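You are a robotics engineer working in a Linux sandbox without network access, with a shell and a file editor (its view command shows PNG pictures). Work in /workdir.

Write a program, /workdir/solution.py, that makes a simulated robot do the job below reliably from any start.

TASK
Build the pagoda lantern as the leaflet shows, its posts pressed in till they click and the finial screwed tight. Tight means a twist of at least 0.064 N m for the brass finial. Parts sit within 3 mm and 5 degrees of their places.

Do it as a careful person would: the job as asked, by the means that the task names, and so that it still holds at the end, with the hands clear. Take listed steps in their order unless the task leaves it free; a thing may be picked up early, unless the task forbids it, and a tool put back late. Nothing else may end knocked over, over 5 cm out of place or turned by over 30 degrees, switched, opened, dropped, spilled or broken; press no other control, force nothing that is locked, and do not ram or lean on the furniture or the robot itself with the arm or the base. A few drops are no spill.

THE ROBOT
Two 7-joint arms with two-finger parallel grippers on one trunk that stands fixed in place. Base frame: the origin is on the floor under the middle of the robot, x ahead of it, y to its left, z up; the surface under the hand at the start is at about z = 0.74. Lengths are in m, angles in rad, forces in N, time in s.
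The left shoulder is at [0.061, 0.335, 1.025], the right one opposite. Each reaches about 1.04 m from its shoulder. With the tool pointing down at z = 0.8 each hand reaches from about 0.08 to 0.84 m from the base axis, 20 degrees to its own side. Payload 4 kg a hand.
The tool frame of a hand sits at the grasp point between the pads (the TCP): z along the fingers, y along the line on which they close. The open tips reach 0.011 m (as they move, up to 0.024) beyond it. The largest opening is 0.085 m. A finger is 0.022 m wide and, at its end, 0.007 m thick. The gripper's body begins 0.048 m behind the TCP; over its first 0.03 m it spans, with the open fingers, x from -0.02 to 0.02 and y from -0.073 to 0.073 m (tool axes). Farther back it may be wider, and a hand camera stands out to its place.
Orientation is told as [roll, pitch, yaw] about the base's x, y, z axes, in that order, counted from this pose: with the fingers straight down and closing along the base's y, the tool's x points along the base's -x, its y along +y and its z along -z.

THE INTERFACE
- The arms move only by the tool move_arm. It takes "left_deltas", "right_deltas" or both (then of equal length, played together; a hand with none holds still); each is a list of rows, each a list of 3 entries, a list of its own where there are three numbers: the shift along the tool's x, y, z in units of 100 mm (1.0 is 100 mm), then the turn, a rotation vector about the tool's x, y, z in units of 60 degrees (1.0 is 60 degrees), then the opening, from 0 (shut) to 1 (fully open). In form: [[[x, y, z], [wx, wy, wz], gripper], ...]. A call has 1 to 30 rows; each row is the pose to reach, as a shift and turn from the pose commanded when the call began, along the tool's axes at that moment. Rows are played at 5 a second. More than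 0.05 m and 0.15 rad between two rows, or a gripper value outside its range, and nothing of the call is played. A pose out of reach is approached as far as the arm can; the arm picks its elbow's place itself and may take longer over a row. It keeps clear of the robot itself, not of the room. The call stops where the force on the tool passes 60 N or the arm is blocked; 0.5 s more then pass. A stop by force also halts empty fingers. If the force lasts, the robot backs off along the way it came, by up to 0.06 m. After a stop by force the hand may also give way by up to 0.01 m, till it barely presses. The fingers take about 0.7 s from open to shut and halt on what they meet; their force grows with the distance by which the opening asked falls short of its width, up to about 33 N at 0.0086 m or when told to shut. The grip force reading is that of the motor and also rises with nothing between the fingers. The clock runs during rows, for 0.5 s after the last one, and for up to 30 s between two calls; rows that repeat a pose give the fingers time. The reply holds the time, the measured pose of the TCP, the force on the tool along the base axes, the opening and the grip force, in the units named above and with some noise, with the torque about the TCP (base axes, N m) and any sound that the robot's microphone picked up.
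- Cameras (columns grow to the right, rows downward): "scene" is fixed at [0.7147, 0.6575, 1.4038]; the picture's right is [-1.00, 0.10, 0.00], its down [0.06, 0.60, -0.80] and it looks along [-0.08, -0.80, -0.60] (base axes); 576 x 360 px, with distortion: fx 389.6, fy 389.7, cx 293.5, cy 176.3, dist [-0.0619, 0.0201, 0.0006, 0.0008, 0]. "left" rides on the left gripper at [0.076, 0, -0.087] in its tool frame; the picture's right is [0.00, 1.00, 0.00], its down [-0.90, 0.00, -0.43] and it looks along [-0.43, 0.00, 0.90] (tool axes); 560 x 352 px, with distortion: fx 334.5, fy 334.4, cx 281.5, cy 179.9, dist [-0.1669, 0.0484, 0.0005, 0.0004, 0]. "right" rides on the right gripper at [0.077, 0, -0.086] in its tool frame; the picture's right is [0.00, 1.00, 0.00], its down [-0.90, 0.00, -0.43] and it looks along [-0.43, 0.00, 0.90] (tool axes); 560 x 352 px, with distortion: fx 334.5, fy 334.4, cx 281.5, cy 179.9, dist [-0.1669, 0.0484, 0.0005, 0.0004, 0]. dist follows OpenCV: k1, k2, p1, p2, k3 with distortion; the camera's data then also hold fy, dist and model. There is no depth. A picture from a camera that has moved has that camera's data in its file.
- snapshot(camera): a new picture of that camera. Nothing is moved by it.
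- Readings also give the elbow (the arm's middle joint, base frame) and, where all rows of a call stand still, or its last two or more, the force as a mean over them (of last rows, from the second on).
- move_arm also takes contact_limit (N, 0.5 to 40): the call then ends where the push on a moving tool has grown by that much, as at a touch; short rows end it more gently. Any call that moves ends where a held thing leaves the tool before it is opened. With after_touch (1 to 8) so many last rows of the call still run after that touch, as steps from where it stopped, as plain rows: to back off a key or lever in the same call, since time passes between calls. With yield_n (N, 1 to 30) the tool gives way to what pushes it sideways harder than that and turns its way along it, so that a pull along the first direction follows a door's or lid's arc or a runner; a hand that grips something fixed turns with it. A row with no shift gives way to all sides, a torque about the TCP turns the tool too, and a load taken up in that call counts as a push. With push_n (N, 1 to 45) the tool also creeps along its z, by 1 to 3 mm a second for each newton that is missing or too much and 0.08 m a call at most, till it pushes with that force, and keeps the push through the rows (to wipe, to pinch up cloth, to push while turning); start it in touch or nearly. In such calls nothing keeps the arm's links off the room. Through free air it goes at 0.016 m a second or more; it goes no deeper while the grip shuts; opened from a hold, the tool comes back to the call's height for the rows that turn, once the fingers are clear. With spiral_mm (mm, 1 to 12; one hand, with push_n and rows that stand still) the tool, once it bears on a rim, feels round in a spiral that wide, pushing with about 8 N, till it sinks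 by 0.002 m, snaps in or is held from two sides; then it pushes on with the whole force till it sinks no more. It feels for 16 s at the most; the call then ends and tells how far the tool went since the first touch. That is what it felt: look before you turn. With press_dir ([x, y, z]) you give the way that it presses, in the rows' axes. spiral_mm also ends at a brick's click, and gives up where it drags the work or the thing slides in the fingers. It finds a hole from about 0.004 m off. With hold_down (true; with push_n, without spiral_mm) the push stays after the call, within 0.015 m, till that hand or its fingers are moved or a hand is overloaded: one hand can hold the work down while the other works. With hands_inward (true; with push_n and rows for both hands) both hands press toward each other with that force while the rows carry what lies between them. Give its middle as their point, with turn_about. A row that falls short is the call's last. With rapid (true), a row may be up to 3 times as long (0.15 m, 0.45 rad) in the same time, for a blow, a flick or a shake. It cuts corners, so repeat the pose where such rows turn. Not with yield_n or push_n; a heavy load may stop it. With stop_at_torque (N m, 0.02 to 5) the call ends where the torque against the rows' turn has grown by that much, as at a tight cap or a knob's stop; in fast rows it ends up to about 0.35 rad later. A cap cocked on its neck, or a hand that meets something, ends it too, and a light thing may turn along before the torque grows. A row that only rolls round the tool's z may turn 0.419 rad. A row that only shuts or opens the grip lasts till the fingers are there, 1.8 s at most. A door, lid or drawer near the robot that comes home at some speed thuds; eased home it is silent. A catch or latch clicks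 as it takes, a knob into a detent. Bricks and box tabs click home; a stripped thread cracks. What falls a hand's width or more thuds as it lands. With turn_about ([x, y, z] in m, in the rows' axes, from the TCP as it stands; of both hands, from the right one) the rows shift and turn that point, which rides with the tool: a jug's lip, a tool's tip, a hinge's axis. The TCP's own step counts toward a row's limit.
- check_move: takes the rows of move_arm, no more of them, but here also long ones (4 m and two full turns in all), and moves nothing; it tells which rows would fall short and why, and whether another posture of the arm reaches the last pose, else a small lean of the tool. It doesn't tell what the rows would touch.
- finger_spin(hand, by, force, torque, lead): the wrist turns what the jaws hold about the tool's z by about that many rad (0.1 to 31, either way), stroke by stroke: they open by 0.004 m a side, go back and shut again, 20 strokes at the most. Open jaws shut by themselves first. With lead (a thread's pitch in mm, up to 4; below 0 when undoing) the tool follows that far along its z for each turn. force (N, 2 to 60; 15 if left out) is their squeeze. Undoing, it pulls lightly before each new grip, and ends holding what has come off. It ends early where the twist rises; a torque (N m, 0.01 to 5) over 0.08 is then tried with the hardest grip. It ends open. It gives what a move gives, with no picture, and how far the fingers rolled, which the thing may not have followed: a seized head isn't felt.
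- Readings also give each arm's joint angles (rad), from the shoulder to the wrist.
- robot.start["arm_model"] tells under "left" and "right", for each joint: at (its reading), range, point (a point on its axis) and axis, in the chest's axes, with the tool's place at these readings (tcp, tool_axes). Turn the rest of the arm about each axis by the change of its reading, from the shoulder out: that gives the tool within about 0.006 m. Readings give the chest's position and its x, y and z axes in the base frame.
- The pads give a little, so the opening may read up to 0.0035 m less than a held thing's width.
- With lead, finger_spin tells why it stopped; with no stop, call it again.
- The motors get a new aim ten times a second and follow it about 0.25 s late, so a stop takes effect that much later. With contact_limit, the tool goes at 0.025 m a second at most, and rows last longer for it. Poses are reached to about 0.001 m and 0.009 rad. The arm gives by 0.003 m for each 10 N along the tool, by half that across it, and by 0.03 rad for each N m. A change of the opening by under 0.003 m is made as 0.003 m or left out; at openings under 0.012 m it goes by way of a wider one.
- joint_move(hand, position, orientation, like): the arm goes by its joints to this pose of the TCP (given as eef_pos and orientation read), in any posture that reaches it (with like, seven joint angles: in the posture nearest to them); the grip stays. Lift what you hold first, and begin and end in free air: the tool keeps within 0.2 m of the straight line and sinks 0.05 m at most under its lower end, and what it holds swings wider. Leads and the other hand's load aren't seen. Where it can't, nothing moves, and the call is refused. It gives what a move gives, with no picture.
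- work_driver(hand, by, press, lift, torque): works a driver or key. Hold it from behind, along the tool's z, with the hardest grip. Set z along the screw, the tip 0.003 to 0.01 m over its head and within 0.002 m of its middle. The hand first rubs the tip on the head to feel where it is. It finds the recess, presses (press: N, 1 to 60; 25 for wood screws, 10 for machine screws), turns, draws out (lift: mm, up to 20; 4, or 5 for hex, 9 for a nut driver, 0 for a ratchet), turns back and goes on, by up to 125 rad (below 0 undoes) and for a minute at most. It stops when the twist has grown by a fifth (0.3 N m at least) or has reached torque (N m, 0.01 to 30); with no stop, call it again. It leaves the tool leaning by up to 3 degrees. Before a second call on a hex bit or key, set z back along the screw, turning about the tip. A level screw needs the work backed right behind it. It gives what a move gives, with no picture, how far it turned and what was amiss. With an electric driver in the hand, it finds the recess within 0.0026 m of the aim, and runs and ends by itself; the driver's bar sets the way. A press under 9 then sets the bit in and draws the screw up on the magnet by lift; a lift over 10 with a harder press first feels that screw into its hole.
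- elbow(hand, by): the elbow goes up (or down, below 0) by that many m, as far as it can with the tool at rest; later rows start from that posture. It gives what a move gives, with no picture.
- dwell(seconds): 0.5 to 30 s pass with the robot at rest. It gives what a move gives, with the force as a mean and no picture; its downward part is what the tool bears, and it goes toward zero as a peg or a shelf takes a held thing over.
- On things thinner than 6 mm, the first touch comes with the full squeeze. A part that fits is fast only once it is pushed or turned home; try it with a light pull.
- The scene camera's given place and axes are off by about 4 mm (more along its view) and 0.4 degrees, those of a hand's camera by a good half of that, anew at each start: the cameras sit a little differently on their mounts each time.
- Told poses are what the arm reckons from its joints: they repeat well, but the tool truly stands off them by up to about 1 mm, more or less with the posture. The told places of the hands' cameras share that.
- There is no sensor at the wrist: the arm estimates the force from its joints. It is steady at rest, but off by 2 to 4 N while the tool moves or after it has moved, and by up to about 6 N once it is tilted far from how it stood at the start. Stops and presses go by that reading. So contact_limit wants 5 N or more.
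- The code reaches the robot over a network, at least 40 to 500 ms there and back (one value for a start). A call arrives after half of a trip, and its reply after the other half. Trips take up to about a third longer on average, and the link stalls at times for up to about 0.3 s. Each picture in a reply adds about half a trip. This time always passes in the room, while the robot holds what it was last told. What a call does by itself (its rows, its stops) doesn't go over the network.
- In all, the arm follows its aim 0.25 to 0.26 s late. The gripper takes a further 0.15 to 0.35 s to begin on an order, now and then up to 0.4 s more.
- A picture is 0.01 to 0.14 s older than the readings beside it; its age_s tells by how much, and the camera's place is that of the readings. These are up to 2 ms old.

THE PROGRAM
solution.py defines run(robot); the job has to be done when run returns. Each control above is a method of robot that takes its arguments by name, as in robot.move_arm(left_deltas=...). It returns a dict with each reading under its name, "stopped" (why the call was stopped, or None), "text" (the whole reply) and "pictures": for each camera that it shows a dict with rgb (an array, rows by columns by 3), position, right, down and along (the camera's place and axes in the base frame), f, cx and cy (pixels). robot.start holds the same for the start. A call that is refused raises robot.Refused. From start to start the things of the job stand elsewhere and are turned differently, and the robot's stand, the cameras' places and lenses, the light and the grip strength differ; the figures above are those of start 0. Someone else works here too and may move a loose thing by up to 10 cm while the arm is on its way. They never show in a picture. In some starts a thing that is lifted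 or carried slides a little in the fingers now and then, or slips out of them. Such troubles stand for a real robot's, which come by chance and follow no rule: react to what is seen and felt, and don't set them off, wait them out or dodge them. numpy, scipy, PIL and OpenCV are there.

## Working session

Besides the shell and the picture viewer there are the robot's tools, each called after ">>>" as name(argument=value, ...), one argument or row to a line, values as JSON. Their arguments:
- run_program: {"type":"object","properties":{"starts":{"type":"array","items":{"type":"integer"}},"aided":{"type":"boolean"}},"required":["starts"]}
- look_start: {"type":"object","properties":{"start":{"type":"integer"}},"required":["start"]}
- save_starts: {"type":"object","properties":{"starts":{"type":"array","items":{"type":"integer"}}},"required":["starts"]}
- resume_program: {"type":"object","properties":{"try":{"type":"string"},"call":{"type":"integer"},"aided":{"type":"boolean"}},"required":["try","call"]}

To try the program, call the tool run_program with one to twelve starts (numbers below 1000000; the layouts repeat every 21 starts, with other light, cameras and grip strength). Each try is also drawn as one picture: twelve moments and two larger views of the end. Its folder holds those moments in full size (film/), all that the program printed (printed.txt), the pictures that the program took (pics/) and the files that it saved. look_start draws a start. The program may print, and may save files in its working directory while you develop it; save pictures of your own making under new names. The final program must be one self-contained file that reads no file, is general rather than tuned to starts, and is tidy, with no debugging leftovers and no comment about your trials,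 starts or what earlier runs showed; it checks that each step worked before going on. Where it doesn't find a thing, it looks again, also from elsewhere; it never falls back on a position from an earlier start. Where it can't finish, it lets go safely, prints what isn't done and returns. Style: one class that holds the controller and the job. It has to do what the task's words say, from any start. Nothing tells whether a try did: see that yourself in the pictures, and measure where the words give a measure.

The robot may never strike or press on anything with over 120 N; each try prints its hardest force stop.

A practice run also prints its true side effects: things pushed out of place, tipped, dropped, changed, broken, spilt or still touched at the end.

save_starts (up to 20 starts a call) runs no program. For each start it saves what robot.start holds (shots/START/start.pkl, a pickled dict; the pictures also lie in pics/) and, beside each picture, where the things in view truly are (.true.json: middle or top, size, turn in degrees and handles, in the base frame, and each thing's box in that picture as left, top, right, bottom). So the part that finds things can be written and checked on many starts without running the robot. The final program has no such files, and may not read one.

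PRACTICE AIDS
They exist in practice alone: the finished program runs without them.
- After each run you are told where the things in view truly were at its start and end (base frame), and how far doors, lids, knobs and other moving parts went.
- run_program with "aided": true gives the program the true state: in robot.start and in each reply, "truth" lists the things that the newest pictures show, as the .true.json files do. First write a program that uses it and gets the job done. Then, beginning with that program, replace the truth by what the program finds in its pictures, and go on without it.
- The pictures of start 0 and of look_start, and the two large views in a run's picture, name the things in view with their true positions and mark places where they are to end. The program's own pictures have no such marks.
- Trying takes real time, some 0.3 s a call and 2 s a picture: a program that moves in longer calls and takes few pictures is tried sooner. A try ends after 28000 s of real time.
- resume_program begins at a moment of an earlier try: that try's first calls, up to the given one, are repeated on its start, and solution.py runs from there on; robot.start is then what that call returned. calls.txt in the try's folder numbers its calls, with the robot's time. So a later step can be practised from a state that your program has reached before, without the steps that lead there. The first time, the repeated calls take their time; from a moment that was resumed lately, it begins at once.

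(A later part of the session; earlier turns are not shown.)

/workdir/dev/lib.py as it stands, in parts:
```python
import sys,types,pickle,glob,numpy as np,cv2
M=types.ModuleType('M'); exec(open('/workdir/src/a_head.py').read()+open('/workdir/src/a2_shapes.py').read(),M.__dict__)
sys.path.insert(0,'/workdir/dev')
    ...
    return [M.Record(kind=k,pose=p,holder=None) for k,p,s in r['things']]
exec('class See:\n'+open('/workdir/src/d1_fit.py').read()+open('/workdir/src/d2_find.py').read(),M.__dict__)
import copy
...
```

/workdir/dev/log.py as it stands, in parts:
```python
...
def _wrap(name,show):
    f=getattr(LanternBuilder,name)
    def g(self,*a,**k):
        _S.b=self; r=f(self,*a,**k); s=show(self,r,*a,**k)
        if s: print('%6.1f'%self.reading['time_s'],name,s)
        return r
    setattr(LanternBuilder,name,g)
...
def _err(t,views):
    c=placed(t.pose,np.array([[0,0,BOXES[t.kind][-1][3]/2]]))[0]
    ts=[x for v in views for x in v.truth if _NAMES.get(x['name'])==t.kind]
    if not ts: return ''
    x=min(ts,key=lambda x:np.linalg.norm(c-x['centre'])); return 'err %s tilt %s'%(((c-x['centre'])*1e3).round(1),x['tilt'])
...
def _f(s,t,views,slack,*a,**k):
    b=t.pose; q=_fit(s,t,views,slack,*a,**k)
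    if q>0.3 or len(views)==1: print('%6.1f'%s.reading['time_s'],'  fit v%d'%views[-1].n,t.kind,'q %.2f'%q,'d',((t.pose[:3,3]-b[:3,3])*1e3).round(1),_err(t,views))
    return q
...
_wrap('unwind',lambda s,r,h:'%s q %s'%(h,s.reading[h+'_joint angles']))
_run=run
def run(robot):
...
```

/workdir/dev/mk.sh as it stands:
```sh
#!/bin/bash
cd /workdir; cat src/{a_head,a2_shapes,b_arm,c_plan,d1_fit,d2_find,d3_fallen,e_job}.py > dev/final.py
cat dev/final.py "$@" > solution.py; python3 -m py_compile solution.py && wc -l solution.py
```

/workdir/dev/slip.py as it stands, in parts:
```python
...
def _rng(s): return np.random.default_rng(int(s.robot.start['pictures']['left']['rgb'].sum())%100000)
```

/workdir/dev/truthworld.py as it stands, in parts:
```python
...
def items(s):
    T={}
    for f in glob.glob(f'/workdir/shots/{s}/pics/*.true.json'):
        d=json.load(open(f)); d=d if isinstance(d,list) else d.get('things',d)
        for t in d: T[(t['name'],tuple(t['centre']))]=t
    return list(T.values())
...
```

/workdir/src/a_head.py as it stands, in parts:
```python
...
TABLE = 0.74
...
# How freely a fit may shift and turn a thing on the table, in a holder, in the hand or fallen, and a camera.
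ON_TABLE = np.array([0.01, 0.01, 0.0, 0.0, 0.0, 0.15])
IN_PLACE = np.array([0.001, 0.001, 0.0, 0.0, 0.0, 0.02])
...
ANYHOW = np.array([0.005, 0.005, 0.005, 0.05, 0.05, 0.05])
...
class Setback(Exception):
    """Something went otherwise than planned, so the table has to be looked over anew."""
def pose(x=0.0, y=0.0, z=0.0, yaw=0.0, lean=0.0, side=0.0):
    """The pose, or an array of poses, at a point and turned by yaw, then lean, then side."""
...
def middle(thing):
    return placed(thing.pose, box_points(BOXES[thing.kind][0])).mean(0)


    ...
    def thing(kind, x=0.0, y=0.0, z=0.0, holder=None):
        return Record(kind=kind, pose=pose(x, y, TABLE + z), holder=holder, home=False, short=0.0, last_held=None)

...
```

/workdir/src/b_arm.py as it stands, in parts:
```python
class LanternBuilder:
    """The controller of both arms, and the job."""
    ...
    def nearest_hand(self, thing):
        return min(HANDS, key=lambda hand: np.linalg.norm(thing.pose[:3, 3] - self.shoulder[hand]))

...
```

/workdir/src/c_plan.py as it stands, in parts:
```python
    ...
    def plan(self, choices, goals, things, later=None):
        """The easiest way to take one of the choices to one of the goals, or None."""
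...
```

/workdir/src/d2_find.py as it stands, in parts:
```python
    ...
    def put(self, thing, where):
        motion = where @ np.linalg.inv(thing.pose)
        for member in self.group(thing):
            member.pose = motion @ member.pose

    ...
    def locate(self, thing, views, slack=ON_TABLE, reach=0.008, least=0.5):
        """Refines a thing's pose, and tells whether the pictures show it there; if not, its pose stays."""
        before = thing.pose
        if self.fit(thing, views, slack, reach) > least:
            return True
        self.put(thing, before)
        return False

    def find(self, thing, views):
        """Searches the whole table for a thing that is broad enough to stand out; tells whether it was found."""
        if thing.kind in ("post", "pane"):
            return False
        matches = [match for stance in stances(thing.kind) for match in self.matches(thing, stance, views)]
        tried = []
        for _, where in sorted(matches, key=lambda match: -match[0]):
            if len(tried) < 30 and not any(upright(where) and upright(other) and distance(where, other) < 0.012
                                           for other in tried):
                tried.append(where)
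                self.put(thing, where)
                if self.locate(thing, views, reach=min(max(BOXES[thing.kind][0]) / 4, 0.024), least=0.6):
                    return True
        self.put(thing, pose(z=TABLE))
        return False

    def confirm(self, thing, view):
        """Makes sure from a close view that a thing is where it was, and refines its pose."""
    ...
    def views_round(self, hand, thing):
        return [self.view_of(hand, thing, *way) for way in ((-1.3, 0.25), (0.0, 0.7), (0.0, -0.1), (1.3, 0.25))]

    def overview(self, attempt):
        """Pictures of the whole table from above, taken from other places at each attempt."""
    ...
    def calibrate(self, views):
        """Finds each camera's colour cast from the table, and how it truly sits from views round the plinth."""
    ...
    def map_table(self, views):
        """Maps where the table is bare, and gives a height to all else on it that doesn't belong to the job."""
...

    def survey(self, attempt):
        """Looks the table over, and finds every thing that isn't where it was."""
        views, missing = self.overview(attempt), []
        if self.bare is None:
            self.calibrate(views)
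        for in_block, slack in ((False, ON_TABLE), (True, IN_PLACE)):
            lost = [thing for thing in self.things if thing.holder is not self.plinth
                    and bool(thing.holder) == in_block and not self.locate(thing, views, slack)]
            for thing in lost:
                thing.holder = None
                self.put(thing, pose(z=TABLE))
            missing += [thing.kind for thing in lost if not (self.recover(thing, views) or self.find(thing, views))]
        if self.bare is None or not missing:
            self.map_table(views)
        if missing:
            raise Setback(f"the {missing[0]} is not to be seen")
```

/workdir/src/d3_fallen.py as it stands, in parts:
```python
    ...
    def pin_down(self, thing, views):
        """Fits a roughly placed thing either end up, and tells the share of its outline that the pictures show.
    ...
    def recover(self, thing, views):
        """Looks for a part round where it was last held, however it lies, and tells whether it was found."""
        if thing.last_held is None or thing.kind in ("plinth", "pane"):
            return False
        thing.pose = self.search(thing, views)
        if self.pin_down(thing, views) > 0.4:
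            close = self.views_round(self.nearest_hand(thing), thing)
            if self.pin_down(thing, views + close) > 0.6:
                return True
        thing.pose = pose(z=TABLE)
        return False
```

View /workdir/view/s.png

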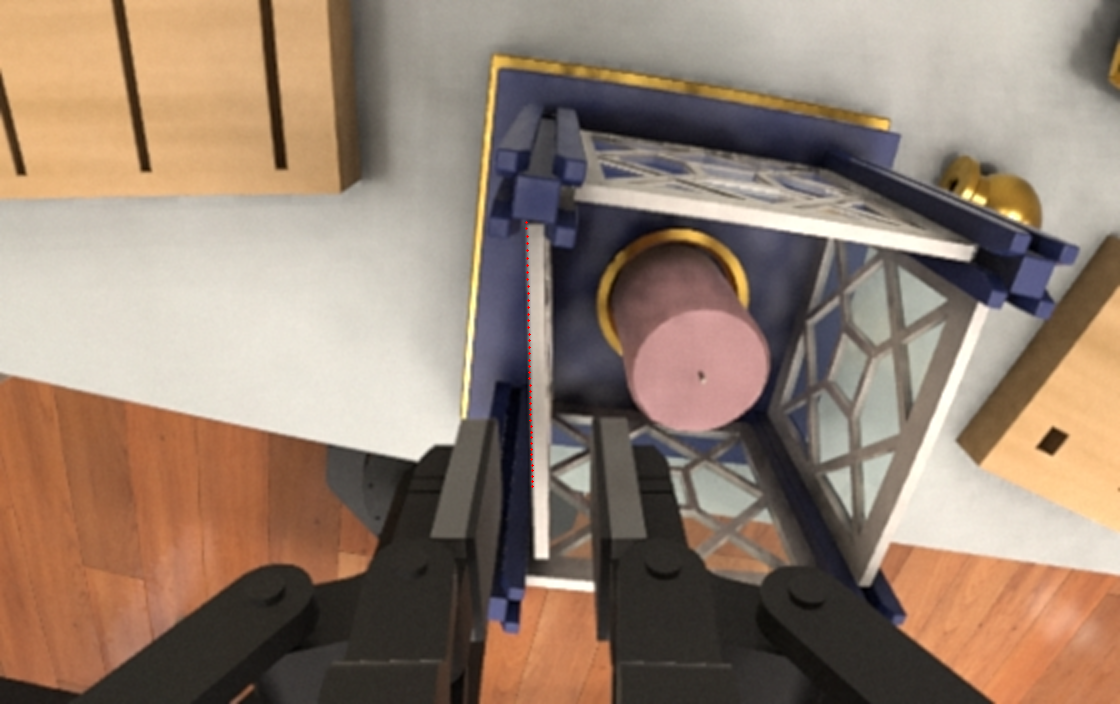

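```bash
cd /workdir; python3 - <<'E'
p='src/d2_find.py'; s=open(p).read()
a=s.index("    def survey(")
s=s[:a]+'''    def seek(self, thing, views):
        """Looks for a thing where it was, then where it may have fallen, then all over; tells whether it was found."""
        if thing.holder and (thing.holder is self.plinth or thing.last_held is None):
            return True
        before = thing.pose
        if self.locate(thing, views, IN_PLACE if thing.holder else ON_TABLE):
            return True
        if self.recover(thing, views) or self.find(thing, views):
            thing.holder = None
            return True
        self.put(thing, before)
        return False

    def survey(self, attempt):
        """Looks the table over, and finds every thing that isn't where it was."""
        views = self.overview(attempt)
        if self.bare is None:
            self.calibrate(views)
        missing = [thing.kind for thing in self.things if not self.seek(thing, views)]
        if self.bare is None or not missing:
            self.map_table(views)
        if missing:
            raise Setback(f"the {missing[0]} is not to be seen")
'''
s=s.replace('''        self.put(thing, pose(z=TABLE))
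        return False

    def confirm''','''        return False

    def confirm''')
open(p,'w').write(s)
p='src/d3_fallen.py'; s=open(p).read()
a=s.index("        if self.pin_down(thing, views) > 0.4:")
s=s[:a]+'''        return (self.pin_down(thing, views) > 0.4
                and self.pin_down(thing, views + self.views_round(self.nearest_hand(thing), thing)) > 0.6)
'''
open(p,'w').write(s)
p='src/a_head.py'; s=open(p).read()
s=s.replace("ON_TABLE = np.array([0.01, 0.01, 0.0, 0.0, 0.0, 0.15])","ON_TABLE = np.array([0.003, 0.003, 0.0, 0.0, 0.0, 0.1])")
open(p,'w').write(s)
p='dev/log.py'; s=open(p).read()
s=s.replace("    if q>0.3 or len(views)==1:","    if (q>0.3 or len(views)==1) and slack is not ANYHOW:")
s=s.replace("_run=run","_wrap('pin_down',lambda s,r,t,v:'%s %.2f up %.2f %s %s'%(t.kind,r,t.pose[2,2],middle(t).round(3),_err(t,v)))\n_wrap('find',lambda s,r,t,v:s.bare is not None and '%s %s'%(t.kind,r))\n_run=run")
open(p,'w').write(s)
open('dev/slip2.py','w').write('''
# ---- dev: one emulated slip per listed kind
_take=LanternBuilder.take
def _t(s,plan):
    if not hasattr(_S,'todo'):
        _S.rng=_rng(s); _S.todo={k:int(_S.rng.integers(n)) for k,n in _KINDS.items()}
    r=_take(s,plan); k=plan.thing.kind
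    if r and k in _S.todo:
        _S.todo[k]-=1
        if _S.todo[k]==-1: _S.drop=int(_S.rng.integers(5,12))
    return r
LanternBuilder.take=_t
''')
E
echo "_KINDS=dict(post=4,votive=1,roof=1,finial=2)" > /tmp/k.py; dev/mk.sh dev/log.py dev/slip.py dev/slip2.py /tmp/k.py
```

```text
1466 solution.py
```

>>> run_program(
  starts=[42,43,44,45,46,47,48,49],
  aided=true,
)

```text
start 42: the program ran to its end; ended at 1171 s after 542 calls; force stops 0; side effects: none; picture: runs/024_start42/film.png
truly, at the start (base frame, m): lantern plinth middle [0.663, -0.011, 0.756], turned -179.0 degrees; fretwork pane middle [0.623, 0.248, 0.793], turned 0.0 degrees; fretwork pane middle [0.623, 0.198, 0.793], turned 0.0 degrees; fretwork pane middle [0.624, 0.148, 0.793], turned 0.0 degrees; fretwork pane middle [0.624, 0.098, 0.793], turned 0.0 degrees; pink votive middle [0.832, 0.041, 0.77], turned 165.0 degrees; pagoda roof middle [0.82, -0.215, 0.784], turned -90.0 degrees; grooved post middle [0.627, -0.272, 0.808], turned -82.0 degrees; grooved post middle [0.636, -0.331, 0.808], turned -82.0 degrees; grooved post middle [0.695, -0.323, 0.808], turned -82.0 degrees; grooved post middle [0.686, -0.263, 0.808], turned -82.0 degrees; brass finial middle [0.641, -0.173, 0.754], turned 152.0 degrees; post block middle [0.661, -0.297, 0.751], turned -82.0 degrees; drip pan middle [0.66, -0.438, 0.765], turned -90.0 degrees; pane block middle [0.623, 0.173, 0.753], turned -90.0 degrees; drip pan middle [0.66, -0.525, 0.765], turned -90.0 degrees
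truly, at the end (base frame, m): lantern plinth middle [0.664, -0.011, 0.756], turned -179.0 degrees; fretwork pane middle [0.614, -0.012, 0.811], turned -89.0 degrees; fretwork pane middle [0.713, -0.01, 0.811], turned 91.0 degrees; fretwork pane middle [0.664, -0.061, 0.811], turned 1.0 degrees; fretwork pane middle [0.663, 0.039, 0.811], turned 1.0 degrees; pink votive middle [0.664, -0.01, 0.794], turned 155.0 degrees; pagoda roof middle [0.879, -0.06, 0.778], turned -91.0 degrees; grooved post middle [0.614, -0.062, 0.811], turned -90.0 degrees; grooved post middle [0.714, -0.06, 0.811], turned -88.0 degrees; grooved post middle [0.713, 0.04, 0.811], turned -91.0 degrees; grooved post middle [0.613, 0.038, 0.811], turned -89.0 degrees; brass finial middle [0.717, -0.23, 0.753], turned -115.0 degrees; drip pan middle [0.66, -0.438, 0.765], turned -90.0 degrees; drip pan middle [0.66, -0.525, 0.765], turned -90.0 degrees; drip pan middle [0.66, -0.612, 0.765], turned -90.0 degrees; post block middle [0.66, -0.298, 0.751], turned -82.0 degrees
Setback: the finial slipped out of the fingers
Setback: the finial slipped out of the fingers
Setback: the post slipped out of the fingers
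Setback: the post slipped out of the fingers
Setback: the votive slipped out of the fingers
Setback: the roof slipped out of the fingers
Setback: the roof is not to be seen
Setback: the roof is not to be seen
Setback: the roof is not to be seen
Setback: the roof is not to be seen
Setback: the roof is not to be seen
Setback: the roof is not to be seen
Not done: roof, finial

start 43: the program ran to its end; ended at 645 s after 268 calls; force stops 0; side effects: lant post1 on the floor; picture: runs/024_start43/film.png
truly, at the start (base frame, m): lantern plinth middle [0.616, 0.011, 0.756], turned -88.0 degrees; fretwork pane middle [0.569, 0.318, 0.793], turned 2.0 degrees; fretwork pane middle [0.571, 0.268, 0.793], turned 2.0 degrees; fretwork pane middle [0.573, 0.218, 0.793], turned 2.0 degrees; fretwork pane middle [0.575, 0.168, 0.793], turned 2.0 degrees; pink votive middle [0.756, 0.002, 0.77], turned 48.0 degrees; pagoda roof middle [0.788, -0.195, 0.784], turned -101.0 degrees; grooved post middle [0.562, -0.141, 0.808], turned -65.0 degrees; grooved post middle [0.587, -0.195, 0.808], turned -65.0 degrees; grooved post middle [0.642, -0.169, 0.808], turned -65.0 degrees; grooved post middle [0.616, -0.115, 0.808], turned -65.0 degrees; brass finial middle [0.68, 0.157, 0.754], turned 174.0 degrees; pane block middle [0.572, 0.243, 0.753], turned -88.0 degrees; post block middle [0.602, -0.155, 0.751], turned -65.0 degrees; drip pan middle [0.61, -0.388, 0.765], turned -90.0 degrees; drip pan middle [0.61, -0.475, 0.765], turned -90.0 degrees
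truly, at the end (base frame, m): lantern plinth middle [0.616, 0.011, 0.756], turned -88.0 degrees; fretwork pane middle [0.569, 0.318, 0.793], turned 2.0 degrees; fretwork pane middle [0.571, 0.268, 0.793], turned 2.0 degrees; fretwork pane middle [0.573, 0.218, 0.793], turned 2.0 degrees; fretwork pane middle [0.575, 0.168, 0.793], turned 2.0 degrees; pink votive middle [0.756, 0.002, 0.77], turned 48.0 degrees; pagoda roof middle [0.788, -0.195, 0.784], turned -101.0 degrees; grooved post middle [0.665, 0.062, 0.811], turned 2.0 degrees; grooved post middle [0.56, 0.213, 0.008], turned -17.0 degrees; grooved post middle [0.576, -0.053, 0.772], turned 76.0 degrees; grooved post middle [0.565, 0.059, 0.811], turned -88.0 degrees; brass finial middle [0.693, 0.294, 0.754], turned -44.0 degrees; drip pan middle [0.61, -0.475, 0.765], turned -90.0 degrees; drip pan middle [0.61, -0.388, 0.765], turned -90.0 degrees; drip pan middle [0.61, -0.562, 0.765], turned -90.0 degrees; drip pan middle [0.688, -0.431, 0.765], turned -90.0 degrees
Setback: the post slipped out of the fingers
Setback: the post is not in its place
Setback: the hands can't bring the post to its place
Setback: the hands can't bring the post to its place
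Setback: the hands can't bring the post to its place
Setback: the hands can't bring the post to its place
Setback: the hands can't bring the post to its place
Not done: roof, votive, finial, post, post, pane, pane, pane, pane

start 44: the program ran to its end; ended at 562 s after 245 calls; force stops 0; side effects: none; picture: runs/024_start44/film.png
truly, at the start (base frame, m): lantern plinth middle [0.655, -0.021, 0.756], turned -84.0 degrees; fretwork pane middle [0.625, 0.258, 0.793], turned 6.0 degrees; fretwork pane middle [0.63, 0.208, 0.793], turned 6.0 degrees; fretwork pane middle [0.636, 0.159, 0.793], turned 6.0 degrees; fretwork pane middle [0.641, 0.109, 0.793], turned 6.0 degrees; pink votive middle [0.743, 0.214, 0.77], turned 68.0 degrees; pagoda roof middle [0.817, -0.225, 0.784], turned -78.0 degrees; grooved post middle [0.618, -0.154, 0.808], turned -105.0 degrees; grooved post middle [0.602, -0.212, 0.808], turned -105.0 degrees; grooved post middle [0.66, -0.228, 0.808], turned -105.0 degrees; grooved post middle [0.676, -0.17, 0.808], turned -105.0 degrees; brass finial middle [0.817, 0.001, 0.754], turned -147.0 degrees; pane block middle [0.633, 0.184, 0.753], turned -84.0 degrees; post block middle [0.639, -0.191, 0.751], turned -105.0 degrees; drip pan middle [0.66, -0.438, 0.765], turned -90.0 degrees; drip pan middle [0.66, -0.525, 0.765], turned -90.0 degrees
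truly, at the end (base frame, m): lantern plinth middle [0.655, -0.021, 0.756], turned -84.0 degrees; fretwork pane middle [0.625, 0.258, 0.793], turned 6.0 degrees; fretwork pane middle [0.63, 0.208, 0.793], turned 6.0 degrees; fretwork pane middle [0.636, 0.159, 0.793], turned 6.0 degrees; fretwork pane middle [0.641, 0.109, 0.793], turned 6.0 degrees; pink votive middle [0.743, 0.214, 0.77], turned 68.0 degrees; pagoda roof middle [0.817, -0.225, 0.784], turned -78.0 degrees; grooved post middle [0.614, -0.045, 0.772], turned -129.0 degrees; grooved post middle [0.61, -0.076, 0.811], turned -82.0 degrees; grooved post middle [0.6, 0.024, 0.811], turned -84.0 degrees; grooved post middle [0.7, 0.034, 0.811], turned -85.0 degrees; brass finial middle [0.621, -0.319, 0.754], turned -21.0 degrees; drip pan middle [0.66, -0.438, 0.765], turned -90.0 degrees; drip pan middle [0.66, -0.525, 0.765], turned -90.0 degrees; drip pan middle [0.66, -0.612, 0.765], turned -90.0 degrees; peg board middle [0.75, -0.525, 0.753], turned -90.0 degrees
Setback: the post slipped out of the fingers
Setback: the hands can't bring the post to its place
Setback: the hands can't bring the post to its place
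Setback: the hands can't bring the post to its place
Setback: the hands can't bring the post to its place
Setback: the hands can't bring the post to its place
Setback: the hands can't bring the post to its place
Not done: roof, votive, finial, post, pane, pane, pane, pane

start 45: the program ran to its end; ended at 732 s after 322 calls; force stops 0; side effects: none; picture: runs/024_start45/film.png
truly, at the start (base frame, m): lantern plinth middle [0.613, 0.019, 0.756], turned -92.0 degrees; fretwork pane middle [0.619, 0.293, 0.793], turned -1.0 degrees; fretwork pane middle [0.619, 0.243, 0.793], turned -1.0 degrees; fretwork pane middle [0.618, 0.193, 0.793], turned -1.0 degrees; fretwork pane middle [0.618, 0.143, 0.793], turned -1.0 degrees; pink votive middle [0.751, 0.138, 0.77], turned 112.0 degrees; pagoda roof middle [0.784, -0.181, 0.784], turned -96.0 degrees; grooved post middle [0.554, -0.209, 0.808], turned -72.0 degrees; grooved post middle [0.573, -0.266, 0.808], turned -72.0 degrees; grooved post middle [0.63, -0.247, 0.808], turned -72.0 degrees; grooved post middle [0.611, -0.19, 0.808], turned -72.0 degrees; brass finial middle [0.739, -0.04, 0.754], turned 71.0 degrees; pane block middle [0.618, 0.218, 0.753], turned -91.0 degrees; post block middle [0.592, -0.228, 0.751], turned -72.0 degrees; drip pan middle [0.61, -0.388, 0.765], turned -90.0 degrees; drip pan middle [0.61, -0.475, 0.765], turned -90.0 degrees
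truly, at the end (base frame, m): lantern plinth middle [0.613, 0.019, 0.756], turned -92.0 degrees; fretwork pane middle [0.619, 0.293, 0.793], turned -1.0 degrees; fretwork pane middle [0.619, 0.243, 0.793], turned -1.0 degrees; fretwork pane middle [0.618, 0.193, 0.793], turned -1.0 degrees; fretwork pane middle [0.618, 0.143, 0.793], turned -1.0 degrees; pink votive middle [0.751, 0.138, 0.77], turned 112.0 degrees; pagoda roof middle [0.784, -0.181, 0.784], turned -96.0 degrees; grooved post middle [0.664, 0.067, 0.811], turned -4.0 degrees; grooved post middle [0.572, -0.265, 0.808], turned -72.0 degrees; grooved post middle [0.546, -0.653, 0.748], turned 91.0 degrees; grooved post middle [0.661, -0.033, 0.811], turned 88.0 degrees; brass finial middle [0.648, -0.681, 0.76], turned -135.0 degrees; drip pan middle [0.61, -0.475, 0.765], turned -90.0 degrees; drip pan middle [0.61, -0.388, 0.765], turned -90.0 degrees; drip pan middle [0.61, -0.562, 0.765], turned -90.0 degrees; drip pan middle [0.688, -0.431, 0.765], turned -90.0 degrees
Setback: the post slipped out of the fingers
Setback: the post slipped out of the fingers
Setback: something is in the way of the post
Setback: something is in the way of the post
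Setback: something is in the way of the post
Setback: something is in the way of the post
Setback: something is in the way of the post
Setback: something is in the way of the post
Not done: roof, votive, finial, post, post, pane, pane, pane, pane

start 46: the program ran to its end; ended at 639 s after 297 calls; force stops 0; side effects: none; picture: runs/024_start46/film.png
truly, at the start (base frame, m): lantern plinth middle [0.765, 0.21, 0.756], turned 6.0 degrees; fretwork pane middle [0.599, 0.325, 0.793], turned -3.0 degrees; fretwork pane middle [0.596, 0.275, 0.793], turned -3.0 degrees; fretwork pane middle [0.593, 0.225, 0.793], turned -3.0 degrees; fretwork pane middle [0.59, 0.175, 0.793], turned -3.0 degrees; pink votive middle [0.569, -0.103, 0.77], turned -32.0 degrees; pagoda roof middle [0.713, -0.008, 0.784], turned -98.0 degrees; grooved post middle [0.572, -0.182, 0.808], turned -89.0 degrees; grooved post middle [0.573, -0.242, 0.808], turned -89.0 degrees; grooved post middle [0.633, -0.241, 0.808], turned -89.0 degrees; grooved post middle [0.632, -0.181, 0.808], turned -89.0 degrees; brass finial middle [0.578, 0.051, 0.754], turned 111.0 degrees; post block middle [0.602, -0.211, 0.751], turned -89.0 degrees; drip pan middle [0.61, -0.338, 0.765], turned -90.0 degrees; pane block middle [0.595, 0.25, 0.753], turned -93.0 degrees; drip pan middle [0.688, -0.381, 0.765], turned -90.0 degrees
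truly, at the end (base frame, m): lantern plinth middle [0.758, 0.197, 0.756], turned 35.0 degrees; fretwork pane middle [0.599, 0.325, 0.793], turned -3.0 degrees; fretwork pane middle [0.596, 0.275, 0.793], turned -3.0 degrees; fretwork pane middle [0.593, 0.225, 0.793], turned -3.0 degrees; fretwork pane middle [0.59, 0.175, 0.793], turned -3.0 degrees; pink votive middle [0.569, -0.103, 0.77], turned -32.0 degrees; pagoda roof middle [0.686, -0.058, 0.784], turned -97.0 degrees; grooved post middle [0.592, 0.014, 0.748], turned -119.0 degrees; grooved post middle [0.828, 0.185, 0.811], turned -55.0 degrees; grooved post middle [0.771, 0.267, 0.811], turned 35.0 degrees; grooved post middle [0.689, 0.21, 0.811], turned -147.0 degrees; brass finial middle [0.574, 0.051, 0.754], turned 178.0 degrees; drip pan middle [0.61, -0.425, 0.765], turned -90.0 degrees; drip pan middle [0.61, -0.512, 0.765], turned -90.0 degrees; drip pan middle [0.61, -0.338, 0.765], turned -90.0 degrees; drip pan middle [0.688, -0.469, 0.765], turned -90.0 degrees
Setback: the post slipped out of the fingers
Setback: the hands can't bring the post to its place
Setback: the hands can't bring the post to its place
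Setback: the hands can't bring the post to its place
Setback: the hands can't bring the post to its place
Setback: the hands can't bring the post to its place
Setback: the hands can't bring the post to its place
Setback: the hands can't bring the post to its place
Not done: roof, votive, finial, post, pane, pane, pane, pane

start 47: the program ran to its end; ended at 664 s after 309 calls; force stops 0; side effects: none; picture: runs/024_start47/film.png
truly, at the start (base frame, m): lantern plinth middle [0.705, 0.017, 0.756], turned -79.0 degrees; fretwork pane middle [0.634, 0.313, 0.793], turned -2.0 degrees; fretwork pane middle [0.632, 0.263, 0.793], turned -2.0 degrees; fretwork pane middle [0.63, 0.213, 0.793], turned -2.0 degrees; fretwork pane middle [0.628, 0.163, 0.793], turned -2.0 degrees; pink votive middle [0.739, 0.249, 0.77], turned 15.0 degrees; pagoda roof middle [0.814, -0.204, 0.784], turned -94.0 degrees; grooved post middle [0.607, -0.127, 0.808], turned -100.0 degrees; grooved post middle [0.597, -0.186, 0.808], turned -100.0 degrees; grooved post middle [0.656, -0.197, 0.808], turned -100.0 degrees; grooved post middle [0.667, -0.137, 0.808], turned -100.0 degrees; brass finial middle [0.611, -0.284, 0.754], turned 111.0 degrees; pane block middle [0.631, 0.238, 0.753], turned -92.0 degrees; drip pan middle [0.66, -0.388, 0.765], turned -90.0 degrees; post block middle [0.632, -0.162, 0.751], turned -100.0 degrees; drip pan middle [0.66, -0.475, 0.765], turned -90.0 degrees
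truly, at the end (base frame, m): lantern plinth middle [0.706, 0.016, 0.756], turned -79.0 degrees; fretwork pane middle [0.634, 0.313, 0.793], turned -2.0 degrees; fretwork pane middle [0.632, 0.263, 0.793], turned -2.0 degrees; fretwork pane middle [0.63, 0.213, 0.793], turned -2.0 degrees; fretwork pane middle [0.628, 0.163, 0.793], turned -2.0 degrees; pink votive middle [0.739, 0.249, 0.77], turned 15.0 degrees; pagoda roof middle [0.814, -0.204, 0.784], turned -94.0 degrees; grooved post middle [0.657, 0.005, 0.772], turned 168.0 degrees; grooved post middle [0.745, 0.074, 0.811], turned -78.0 degrees; grooved post middle [0.69, -0.206, 0.77], turned 170.0 degrees; grooved post middle [0.764, -0.024, 0.811], turned -78.0 degrees; brass finial middle [0.611, -0.284, 0.754], turned 111.0 degrees; drip pan middle [0.66, -0.475, 0.765], turned -90.0 degrees; drip pan middle [0.66, -0.388, 0.765], turned -90.0 degrees; drip pan middle [0.66, -0.562, 0.765], turned -90.0 degrees; drip pan middle [0.738, -0.431, 0.765], turned -90.0 degrees
Setback: the post slipped out of the fingers
Setback: the post is not to be seen
Setback: the post doesn't go into its place
Setback: the hands can't bring the post to its place
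Setback: the hands can't bring the post to its place
Setback: the hands can't bring the post to its place
Setback: the hands can't bring the post to its place
Setback: the hands can't bring the post to its place
Setback: the hands can't bring the post to its place
Not done: roof, votive, finial, post, post, pane, pane, pane, pane

start 48: the program ran to its end; ended at 566 s after 264 calls; force stops 0; side effects: none; picture: runs/024_start48/film.png
truly, at the start (base frame, m): lantern plinth middle [0.632, 0.126, 0.756], turned -93.0 degrees; fretwork pane middle [0.589, 0.402, 0.793], turned 1.0 degrees; fretwork pane middle [0.59, 0.352, 0.793], turned 1.0 degrees; fretwork pane middle [0.591, 0.302, 0.793], turned 1.0 degrees; fretwork pane middle [0.592, 0.252, 0.793], turned 1.0 degrees; pink votive middle [0.779, 0.292, 0.77], turned -7.0 degrees; pagoda roof middle [0.775, -0.102, 0.784], turned -86.0 degrees; grooved post middle [0.573, -0.097, 0.808], turned -103.0 degrees; grooved post middle [0.559, -0.156, 0.808], turned -103.0 degrees; grooved post middle [0.618, -0.169, 0.808], turned -103.0 degrees; grooved post middle [0.632, -0.111, 0.808], turned -103.0 degrees; brass finial middle [0.515, 0.197, 0.754], turned 123.0 degrees; post block middle [0.596, -0.133, 0.751], turned -103.0 degrees; drip pan middle [0.61, -0.288, 0.765], turned -90.0 degrees; drip pan middle [0.688, -0.331, 0.765], turned -90.0 degrees; drip pan middle [0.61, -0.375, 0.765], turned -90.0 degrees
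truly, at the end (base frame, m): lantern plinth middle [0.633, 0.126, 0.756], turned -92.0 degrees; fretwork pane middle [0.589, 0.402, 0.793], turned 1.0 degrees; fretwork pane middle [0.59, 0.352, 0.793], turned 1.0 degrees; fretwork pane middle [0.591, 0.302, 0.793], turned 1.0 degrees; fretwork pane middle [0.592, 0.252, 0.793], turned 1.0 degrees; pink votive middle [0.779, 0.292, 0.77], turned -7.0 degrees; pagoda roof middle [0.775, -0.102, 0.784], turned -86.0 degrees; grooved post middle [0.581, 0.078, 0.811], turned -93.0 degrees; grooved post middle [0.585, 0.178, 0.811], turned -94.0 degrees; grooved post middle [0.681, 0.075, 0.811], turned -93.0 degrees; grooved post middle [0.677, -0.144, 0.772], turned 48.0 degrees; brass finial middle [0.751, 0.389, 0.76], turned 117.0 degrees; drip pan middle [0.61, -0.462, 0.765], turned -90.0 degrees; drip pan middle [0.61, -0.375, 0.765], turned -90.0 degrees; pane block middle [0.591, 0.327, 0.753], turned -89.0 degrees; drip pan middle [0.688, -0.419, 0.765], turned -90.0 degrees
Setback: the left hand was stopped on its way
Setback: the hands can't bring the post to its place
Setback: the hands can't bring the post to its place
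Setback: the hands can't bring the post to its place
Setback: the hands can't bring the post to its place
Setback: the hands can't bring the post to its place
Setback: the hands can't bring the post to its place
Setback: the hands can't bring the post to its place
Not done: roof, votive, finial, post, pane, pane, pane, pane

start 49: the program ran to its end; ended at 636 s after 254 calls; force stops 0; side effects: none; picture: runs/024_start49/film.png
truly, at the start (base frame, m): lantern plinth middle [0.676, 0.069, 0.756], turned -84.0 degrees; fretwork pane middle [0.614, 0.348, 0.793], turned -8.0 degrees; fretwork pane middle [0.607, 0.298, 0.793], turned -8.0 degrees; fretwork pane middle [0.599, 0.249, 0.793], turned -8.0 degrees; fretwork pane middle [0.592, 0.199, 0.793], turned -8.0 degrees; pink votive middle [0.718, 0.296, 0.77], turned 146.0 degrees; pagoda roof middle [0.743, -0.141, 0.784], turned -78.0 degrees; grooved post middle [0.538, -0.167, 0.808], turned -88.0 degrees; grooved post middle [0.541, -0.227, 0.808], turned -88.0 degrees; grooved post middle [0.601, -0.224, 0.808], turned -88.0 degrees; grooved post middle [0.598, -0.165, 0.808], turned -88.0 degrees; brass finial middle [0.79, 0.242, 0.754], turned -110.0 degrees; pane block middle [0.603, 0.273, 0.753], turned -98.0 degrees; post block middle [0.569, -0.196, 0.751], turned -88.0 degrees; drip pan middle [0.61, -0.338, 0.765], turned -90.0 degrees; drip pan middle [0.61, -0.425, 0.765], turned -90.0 degrees
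truly, at the end (base frame, m): lantern plinth middle [0.68, 0.069, 0.756], turned -85.0 degrees; fretwork pane middle [0.614, 0.348, 0.793], turned -8.0 degrees; fretwork pane middle [0.607, 0.298, 0.793], turned -8.0 degrees; fretwork pane middle [0.599, 0.249, 0.793], turned -8.0 degrees; fretwork pane middle [0.592, 0.199, 0.793], turned -8.0 degrees; pink votive middle [0.718, 0.296, 0.77], turned 146.0 degrees; pagoda roof middle [0.743, -0.141, 0.784], turned -78.0 degrees; grooved post middle [0.73, -0.029, 0.748], turned 87.0 degrees; grooved post middle [0.734, 0.023, 0.811], turned 3.0 degrees; grooved post middle [0.626, 0.114, 0.811], turned -85.0 degrees; grooved post middle [0.725, 0.123, 0.811], turned 5.0 degrees; brass finial middle [0.588, -0.085, 0.754], turned -161.0 degrees; drip pan middle [0.61, -0.425, 0.765], turned -90.0 degrees; drip pan middle [0.61, -0.512, 0.765], turned -90.0 degrees; drip pan middle [0.61, -0.338, 0.765], turned -90.0 degrees; drip pan middle [0.688, -0.469, 0.765], turned -90.0 degrees
Setback: the post slipped out of the fingers
Setback: the hands can't bring the post to its place
Setback: the hands can't bring the post to its place
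Setback: the hands can't bring the post to its place
Setback: the hands can't bring the post to its place
Setback: the hands can't bring the post to its place
Setback: the hands can't bring the post to its place
Setback: the hands can't bring the post to its place
Not done: roof, votive, finial, post, pane, pane, pane, pane
```

```bash
cd /workdir/runs; for s in 42 43 45 47; do echo == $s; grep -v "fit v\|descend\|push\|map_table\|heard: snap\|press post" 024_start$s/log.txt | cut -c1-150 | awk '!seen[substr($0,8,40)]++' | head -42; done
```

```text
== 42
  81.5 calibrate left [0.7 1.  1.9] [ 0.7 -0.9 -1.2] right [0.9 2.3 3. ] [-3.2  2.6 -2.9]
  81.5 bring_plinth_into_reach [ 0.663 -0.011  0.74 ] 0.01 cpu 22
 121.6 take finial right True cost 11.6 [0.644, -0.175, 0.769, -0.481, -0.37, -0.0] op 0.0267 cpu 24
EMULATED drop of finial row 5 [ 0.629 -0.177  0.804 -0.688  0.106 -0.021]
Setback: the finial slipped out of the fingers
 157.8 pin_down finial 0.94 up -0.02 [ 0.699 -0.193  0.755] err [-1.5  0.   0.8] tilt 90
 181.2 pin_down finial 0.87 up 0.01 [ 0.699 -0.193  0.753] err [-1.   0.4 -0.6] tilt 90
 196.8 take finial right True cost 11.1 [0.696, -0.188, 0.769, 2.287, -0.559, -0.0] op 0.0267 cpu 37
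 201.9 call move_arm ['stopped in row 20 (right hand): the held thing left the tool; the commanded pose is now the measured one']
 234.2 find roof True
 234.2 pin_down finial 0.77 up -0.02 [ 0.717 -0.228  0.754] err [-0.5  0.5  1.4] tilt 90
 262.8 pin_down finial 0.84 up 0.00 [ 0.717 -0.228  0.754] err [-0.2  0.5  0.6] tilt 90
 279.2 take post right True cost 0.4 [0.69, -0.324, 0.862, 0.142, 0.3, 0.0] op 0.0161 cpu 55
 283.4 call move_arm ['stopped in row 17 (right hand): the held thing left the tool; the commanded pose is now the measured one']
Setback: the post slipped out of the fingers
 314.0 pin_down post 0.91 up 1.00 [ 0.704 -0.117  0.8  ] err [-1.2 -0.6  0.7] tilt 1
 340.0 pin_down post 0.84 up 1.00 [ 0.704 -0.116  0.799] err [-0.7 -0.4  0.2] tilt 1
 357.2 take post right True cost 0.3 [0.701, -0.117, 0.853, 0.084, 0.3, -0.0] op 0.0161 cpu 70
 363.8 lower post short 1.5 [0.709, 0.04, 0.866, -0.025, 0.3, 0.003]
 405.4 take post right True cost 0.1 [0.683, -0.264, 0.862, 0.149, 0.2, -0.0] op 0.0161 cpu 71
 419.0 call move_arm ['the right tool went since the first touch: [0.0, -0.0015, -0.0093]', 'stopped in row 3 (right hand): it sank and bears again, o
 419.0 lower post short 0.3 [0.61, 0.038, 0.865, 0.002, 0.197, 0.004]
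 454.8 take post right True cost 0.1 [0.623, -0.273, 0.862, 0.145, 0.2, -0.0] op 0.0161 cpu 72
EMULATED drop of post row 5 [ 0.617 -0.155  0.897  0.083  0.203  0.001]
 493.3 pin_down post 0.95 up -0.00 [ 0.651 -0.152  0.748] err [-0.9  0.3  0. ] tilt 90
 519.6 pin_down post 0.97 up 0.00 [ 0.651 -0.152  0.749] err [-0.8  0.3  0.7] tilt 90
 536.5 take post right True cost 10.2 [0.667, -0.117, 0.769, 1.155, 0.13, -0.0] op 0.0161 cpu 89
 545.2 lower post short 2.3 [0.617, -0.156, 0.77, 1.168, 0.129, 0.004]
 548.2 put_aside post -> True [ 0.579 -0.245  0.748] up 0.00
 556.0 take post right True cost 7.1 [0.619, -0.149, 0.77, 1.174, -0.471, -0.0] op 0.0161 cpu 90
 567.4 lower post short -0.9 [0.613, -0.083, 0.857, 1.591, 1.094, -0.01]
 593.9 take post right True cost 0.1 [0.632, -0.332, 0.862, 0.145, 0.2, 0.0] op 0.0161 cpu 91
 605.0 lower post short 1.1 [0.711, -0.06, 0.865, 0.03, 0.201, -0.003]
 640.7 take votive left True cost 4.0 [0.826, 0.041, 0.801, -0.474, 0.4, -0.0] op 0.0397 cpu 92
EMULATED drop of votive row 6 [ 0.735 -0.07   0.954 -0.7    0.394  0.003]
Setback: the votive slipped out of the fingers
 680.1 pin_down votive 0.83 up 1.00 [ 0.783 -0.024  0.772] err [-1.5 -1.   2.2] tilt 0
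 700.6 pin_down votive 0.65 up 1.00 [ 0.783 -0.024  0.772] err [-1.5 -0.9  2.1] tilt 0
 714.4 take votive right True cost 4.0 [0.781, -0.023, 0.803, -0.002, 0.3, 0.0] op 0.0397 cpu 103
 720.4 lower votive short 4.8 [0.711, -0.158, 0.806, 0.232, 0.302, -0.002]
 723.5 put_aside votive -> True [ 0.714 -0.158  0.74 ] up 1.00
 730.5 take votive right True cost 0.1 [0.713, -0.157, 0.802, 0.243, 0.1, -0.0] op 0.0397 cpu 103
== 43
  92.6 calibrate left [1.3 1.3 3.1] [ 2.1  5.7 -1.7] right [-2.2  2.3 -2.5] [ 5.3  1.9 -1.8]
  92.6 bring_plinth_into_reach [0.616 0.011 0.74 ] 0.03 cpu 25
 136.6 take finial left True cost 12.7 [0.682, 0.157, 0.767, -0.09, 0.03, -0.0] op 0.0269 cpu 27
 145.4 lower finial short -0.6 [0.689, 0.298, 0.767, 1.166, 0.035, 0.002]
 148.9 put_aside finial -> True [0.68  0.278 0.751] up 0.10
 169.1 take post right True cost 0.1 [0.613, -0.116, 0.862, 0.442, 0.2, 0.0] op 0.0161 cpu 29
 178.6 lower post short 1.2 [0.562, 0.059, 0.868, 0.034, 0.201, -0.003]
 215.4 take post left True cost 0.1 [0.561, -0.138, 0.862, -1.128, 0.2, 0.0] op 0.0161 cpu 30
 225.2 lower post short 0.9 [0.661, 0.062, 0.864, 0.044, 0.203, -0.002]
 258.8 take post right True cost 0.1 [0.638, -0.17, 0.862, 0.439, 0.2, -0.0] op 0.0161 cpu 31
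EMULATED drop of post row 6 [ 0.569 -0.049  0.899  0.06   0.201  0.002]
Setback: the post slipped out of the fingers
 301.8 pin_down post 0.76 up 0.09 [ 0.578 -0.044  0.776] err [-0.3 -0.1  4.4] tilt 90
 332.7 pin_down post 0.77 up 0.05 [ 0.577 -0.044  0.775] err [-1.   0.   2.5] tilt 90
 332.7 put_aside post -> False [ 0.584 -0.102  0.772] up 0.05
 352.5 take post right True cost 0.2 [0.584, -0.196, 0.862, 0.439, 0.2, -0.0] op 0.0161 cpu 49
 372.2 call move_arm ['the right tool went since the first touch: [-0.0013, -0.0037, -0.012]', 'stopped in row 3 (right hand): it sank and bears again
 372.2 lower post short 14.6 [0.563, -0.045, 0.88, 0.032, 0.192, -0.007]
 380.1 lower post short 15.1 [0.576, -0.028, 0.891, 0.028, 0.213, 0.002]
 388.2 lower post short -0.8 [0.565, -0.04, 0.88, 0.037, 0.199, -0.004]
 390.1 call move_arm ['heard: thud']
Setback: the post is not in its place
 435.7 pin_down post 0.92 up 0.06 [ 0.577 -0.053  0.776] err [0.5 0.3 3.7] tilt 90
 467.0 pin_down post 0.87 up 0.00 [ 0.576 -0.053  0.771] err [-0.2  0.3 -0.6] tilt 90
 467.0 put_aside post -> False [ 0.573 -0.111  0.771] up 0.00
Setback: the hands can't bring the post to its place
 615.4 unwind left q [-0.293, 0.199, 0.028, 1.384, -0.066, 1.37, 0.326]
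Not done: roof, votive, finial, post, post, pane, pane, pane, pane
== 45
  82.5 calibrate left [-1.1 -0.6  1.1] [-3.4  0.6  1.8] right [-2.1  0.1  0.3] [ 0.9  4.5 -6.8]
  82.5 bring_plinth_into_reach [0.613 0.019 0.74 ] -0.03 cpu 23
 119.4 take finial right True cost 9.7 [0.739, -0.044, 0.769, -1.899, -0.47, -0.0] op 0.0266 cpu 25
 131.9 lower finial short -2.1 [0.639, -0.691, 0.765, 0.789, 1.004, -0.002]
 135.2 put_aside finial -> True [ 0.65 -0.68  0.74] up 1.00
 157.2 take post left True cost 0.2 [0.552, -0.205, 0.862, -1.254, 0.3, -0.0] op 0.0159 cpu 28
 165.3 lower post short 1.0 [0.66, 0.067, 0.865, -0.069, 0.303, -0.002]
 197.1 take post right True cost 0.2 [0.609, -0.191, 0.862, 0.314, 0.2, 0.0] op 0.0159 cpu 29
EMULATED drop of post row 8 [ 0.574 -0.007  0.908  0.091  0.199  0.002]
Setback: the post slipped out of the fingers
 235.2 pin_down post 0.82 up 0.00 [ 0.506 -0.074  0.748] err [-0.   0.   0.3] tilt 90
 262.8 pin_down post 0.77 up 0.00 [ 0.506 -0.074  0.748] err [-0.1 -0.1  0.3] tilt 90
 290.3 take post left True cost 9.2 [0.458, -0.08, 0.77, -3.013, -0.569, -0.0] op 0.0159 cpu 48
 299.7 lower post short 0.3 [0.661, -0.011, 0.86, -1.606, 1.004, 0.005]
 333.5 take post right True cost 0.2 [0.627, -0.247, 0.862, 0.318, 0.2, -0.0] op 0.0159 cpu 49
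 337.9 call move_arm ['stopped in row 18 (right hand): the held thing left the tool; the commanded pose is now the measured one']
 371.3 pin_down post 0.90 up -0.01 [0.575 0.082 0.775] err [0.2 0.6 1.8] tilt 89
 395.1 pin_down post 0.81 up 0.02 [0.575 0.082 0.774] err [-0.2  0.6  0.5] tilt 89
 425.9 take post right True cost 12.2 [0.575, 0.12, 0.795, 1.561, 0.148, -0.0] op 0.0159 cpu 68
 442.3 lower post short 1.7 [0.547, -0.693, 0.77, -1.562, 0.127, 0.002]
 445.6 put_aside post -> True [ 0.546 -0.596  0.748] up 0.00
Setback: something is in the way of the post
Not done: roof, votive, finial, post, post, pane, pane, pane, pane
== 47
  78.8 calibrate left [-0.8  1.1 -0.8] [ 2.7 -1.1  1.5] right [-1.2 -0.5  1.2] [ 3.   1.6 -1.3]
  78.8 bring_plinth_into_reach [0.705 0.017 0.74 ] -1.37 cpu 23
 111.7 take post right True cost 0.5 [0.662, -0.136, 0.862, -0.173, 0.3, 0.0] op 0.0160 cpu 26
 135.5 call move_arm ['the right tool went since the first touch: [0.0005, -0.0062, -0.0027]']
 135.5 lower post short -2.1 [0.762, -0.029, 0.862, 0.187, 0.318, 0.025]
 169.9 take post left True cost 0.3 [0.604, -0.126, 0.862, -0.166, 0.3, -0.0] op 0.0160 cpu 27
EMULATED drop of post row 7 [0.696 0.011 0.907 0.086 0.3   0.004]
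Setback: the post slipped out of the fingers
 206.8 pin_down post 0.00 up 0.21 [ 0.891 -0.002  0.973] err [127.5  22.5 161.7] tilt 0
 206.8 find post False
Setback: the post is not to be seen
 242.5 pin_down post 0.75 up 0.02 [0.671 0.013 0.768] err [11.2  2.  -4.2] tilt 90
 270.9 pin_down post 0.86 up -0.20 [0.671 0.008 0.769] err [10.9 -2.6 -3.2] tilt 90
 270.9 put_aside post -> False [0.661 0.065 0.781] up -0.20
 299.0 take post left True cost 0.5 [0.593, -0.185, 0.862, -0.167, 0.3, -0.0] op 0.0160 cpu 53
 306.5 lower post short 0.2 [0.742, 0.074, 0.859, 0.206, 0.299, 0.0]
 336.6 take post right True cost 0.1 [0.653, -0.195, 0.862, -0.173, 0.2, -0.0] op 0.0160 cpu 54
 360.6 lower post short 10.2 [0.643, 0.055, 0.875, 0.192, 0.197, 0.0]
 363.7 lower post short 15.1 [0.659, 0.045, 0.891, 0.196, 0.206, -0.003]
 369.1 lower post short -5.7 [0.644, 0.054, 0.874, 0.194, 0.2, 0.001]
 376.2 lower post short -0.5 [0.658, 0.045, 0.89, 0.196, 0.206, -0.002]
 381.6 lower post short -5.3 [0.644, 0.055, 0.874, 0.195, 0.2, 0.001]
 387.4 lower post short -0.1 [0.658, 0.045, 0.89, 0.191, 0.204, -0.002]
 393.7 lower post short -5.2 [0.644, 0.055, 0.874, 0.195, 0.203, -0.002]
 397.7 lower post short -0.2 [0.658, 0.045, 0.89, 0.189, 0.203, 0.0]
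Setback: the post doesn't go into its place
 407.7 lower post short -4.2 [0.652, -0.195, 0.871, -0.167, 0.203, -0.002]
 441.7 pin_down post 0.95 up -0.02 [ 0.691 -0.205  0.77 ] err [ 0.7  0.6 -0.4] tilt 91
 467.4 pin_down post 0.92 up -0.02 [ 0.69  -0.206  0.77 ] err [ 0.5  0.4 -0.1] tilt 91
 467.4 put_aside post -> False [ 0.633 -0.197  0.771] up -0.02
Setback: the hands can't bring the post to its place
 576.7 unwind left q [-0.288, 0.199, 0.035, 1.384, -0.07, 1.368, 0.33]
 620.3 unwind right q [-0.321, 0.195, -0.01, 1.389, -0.061, 1.361, 0.312]
Not done: roof, votive, finial, post, post, pane, pane, pane, pane
```

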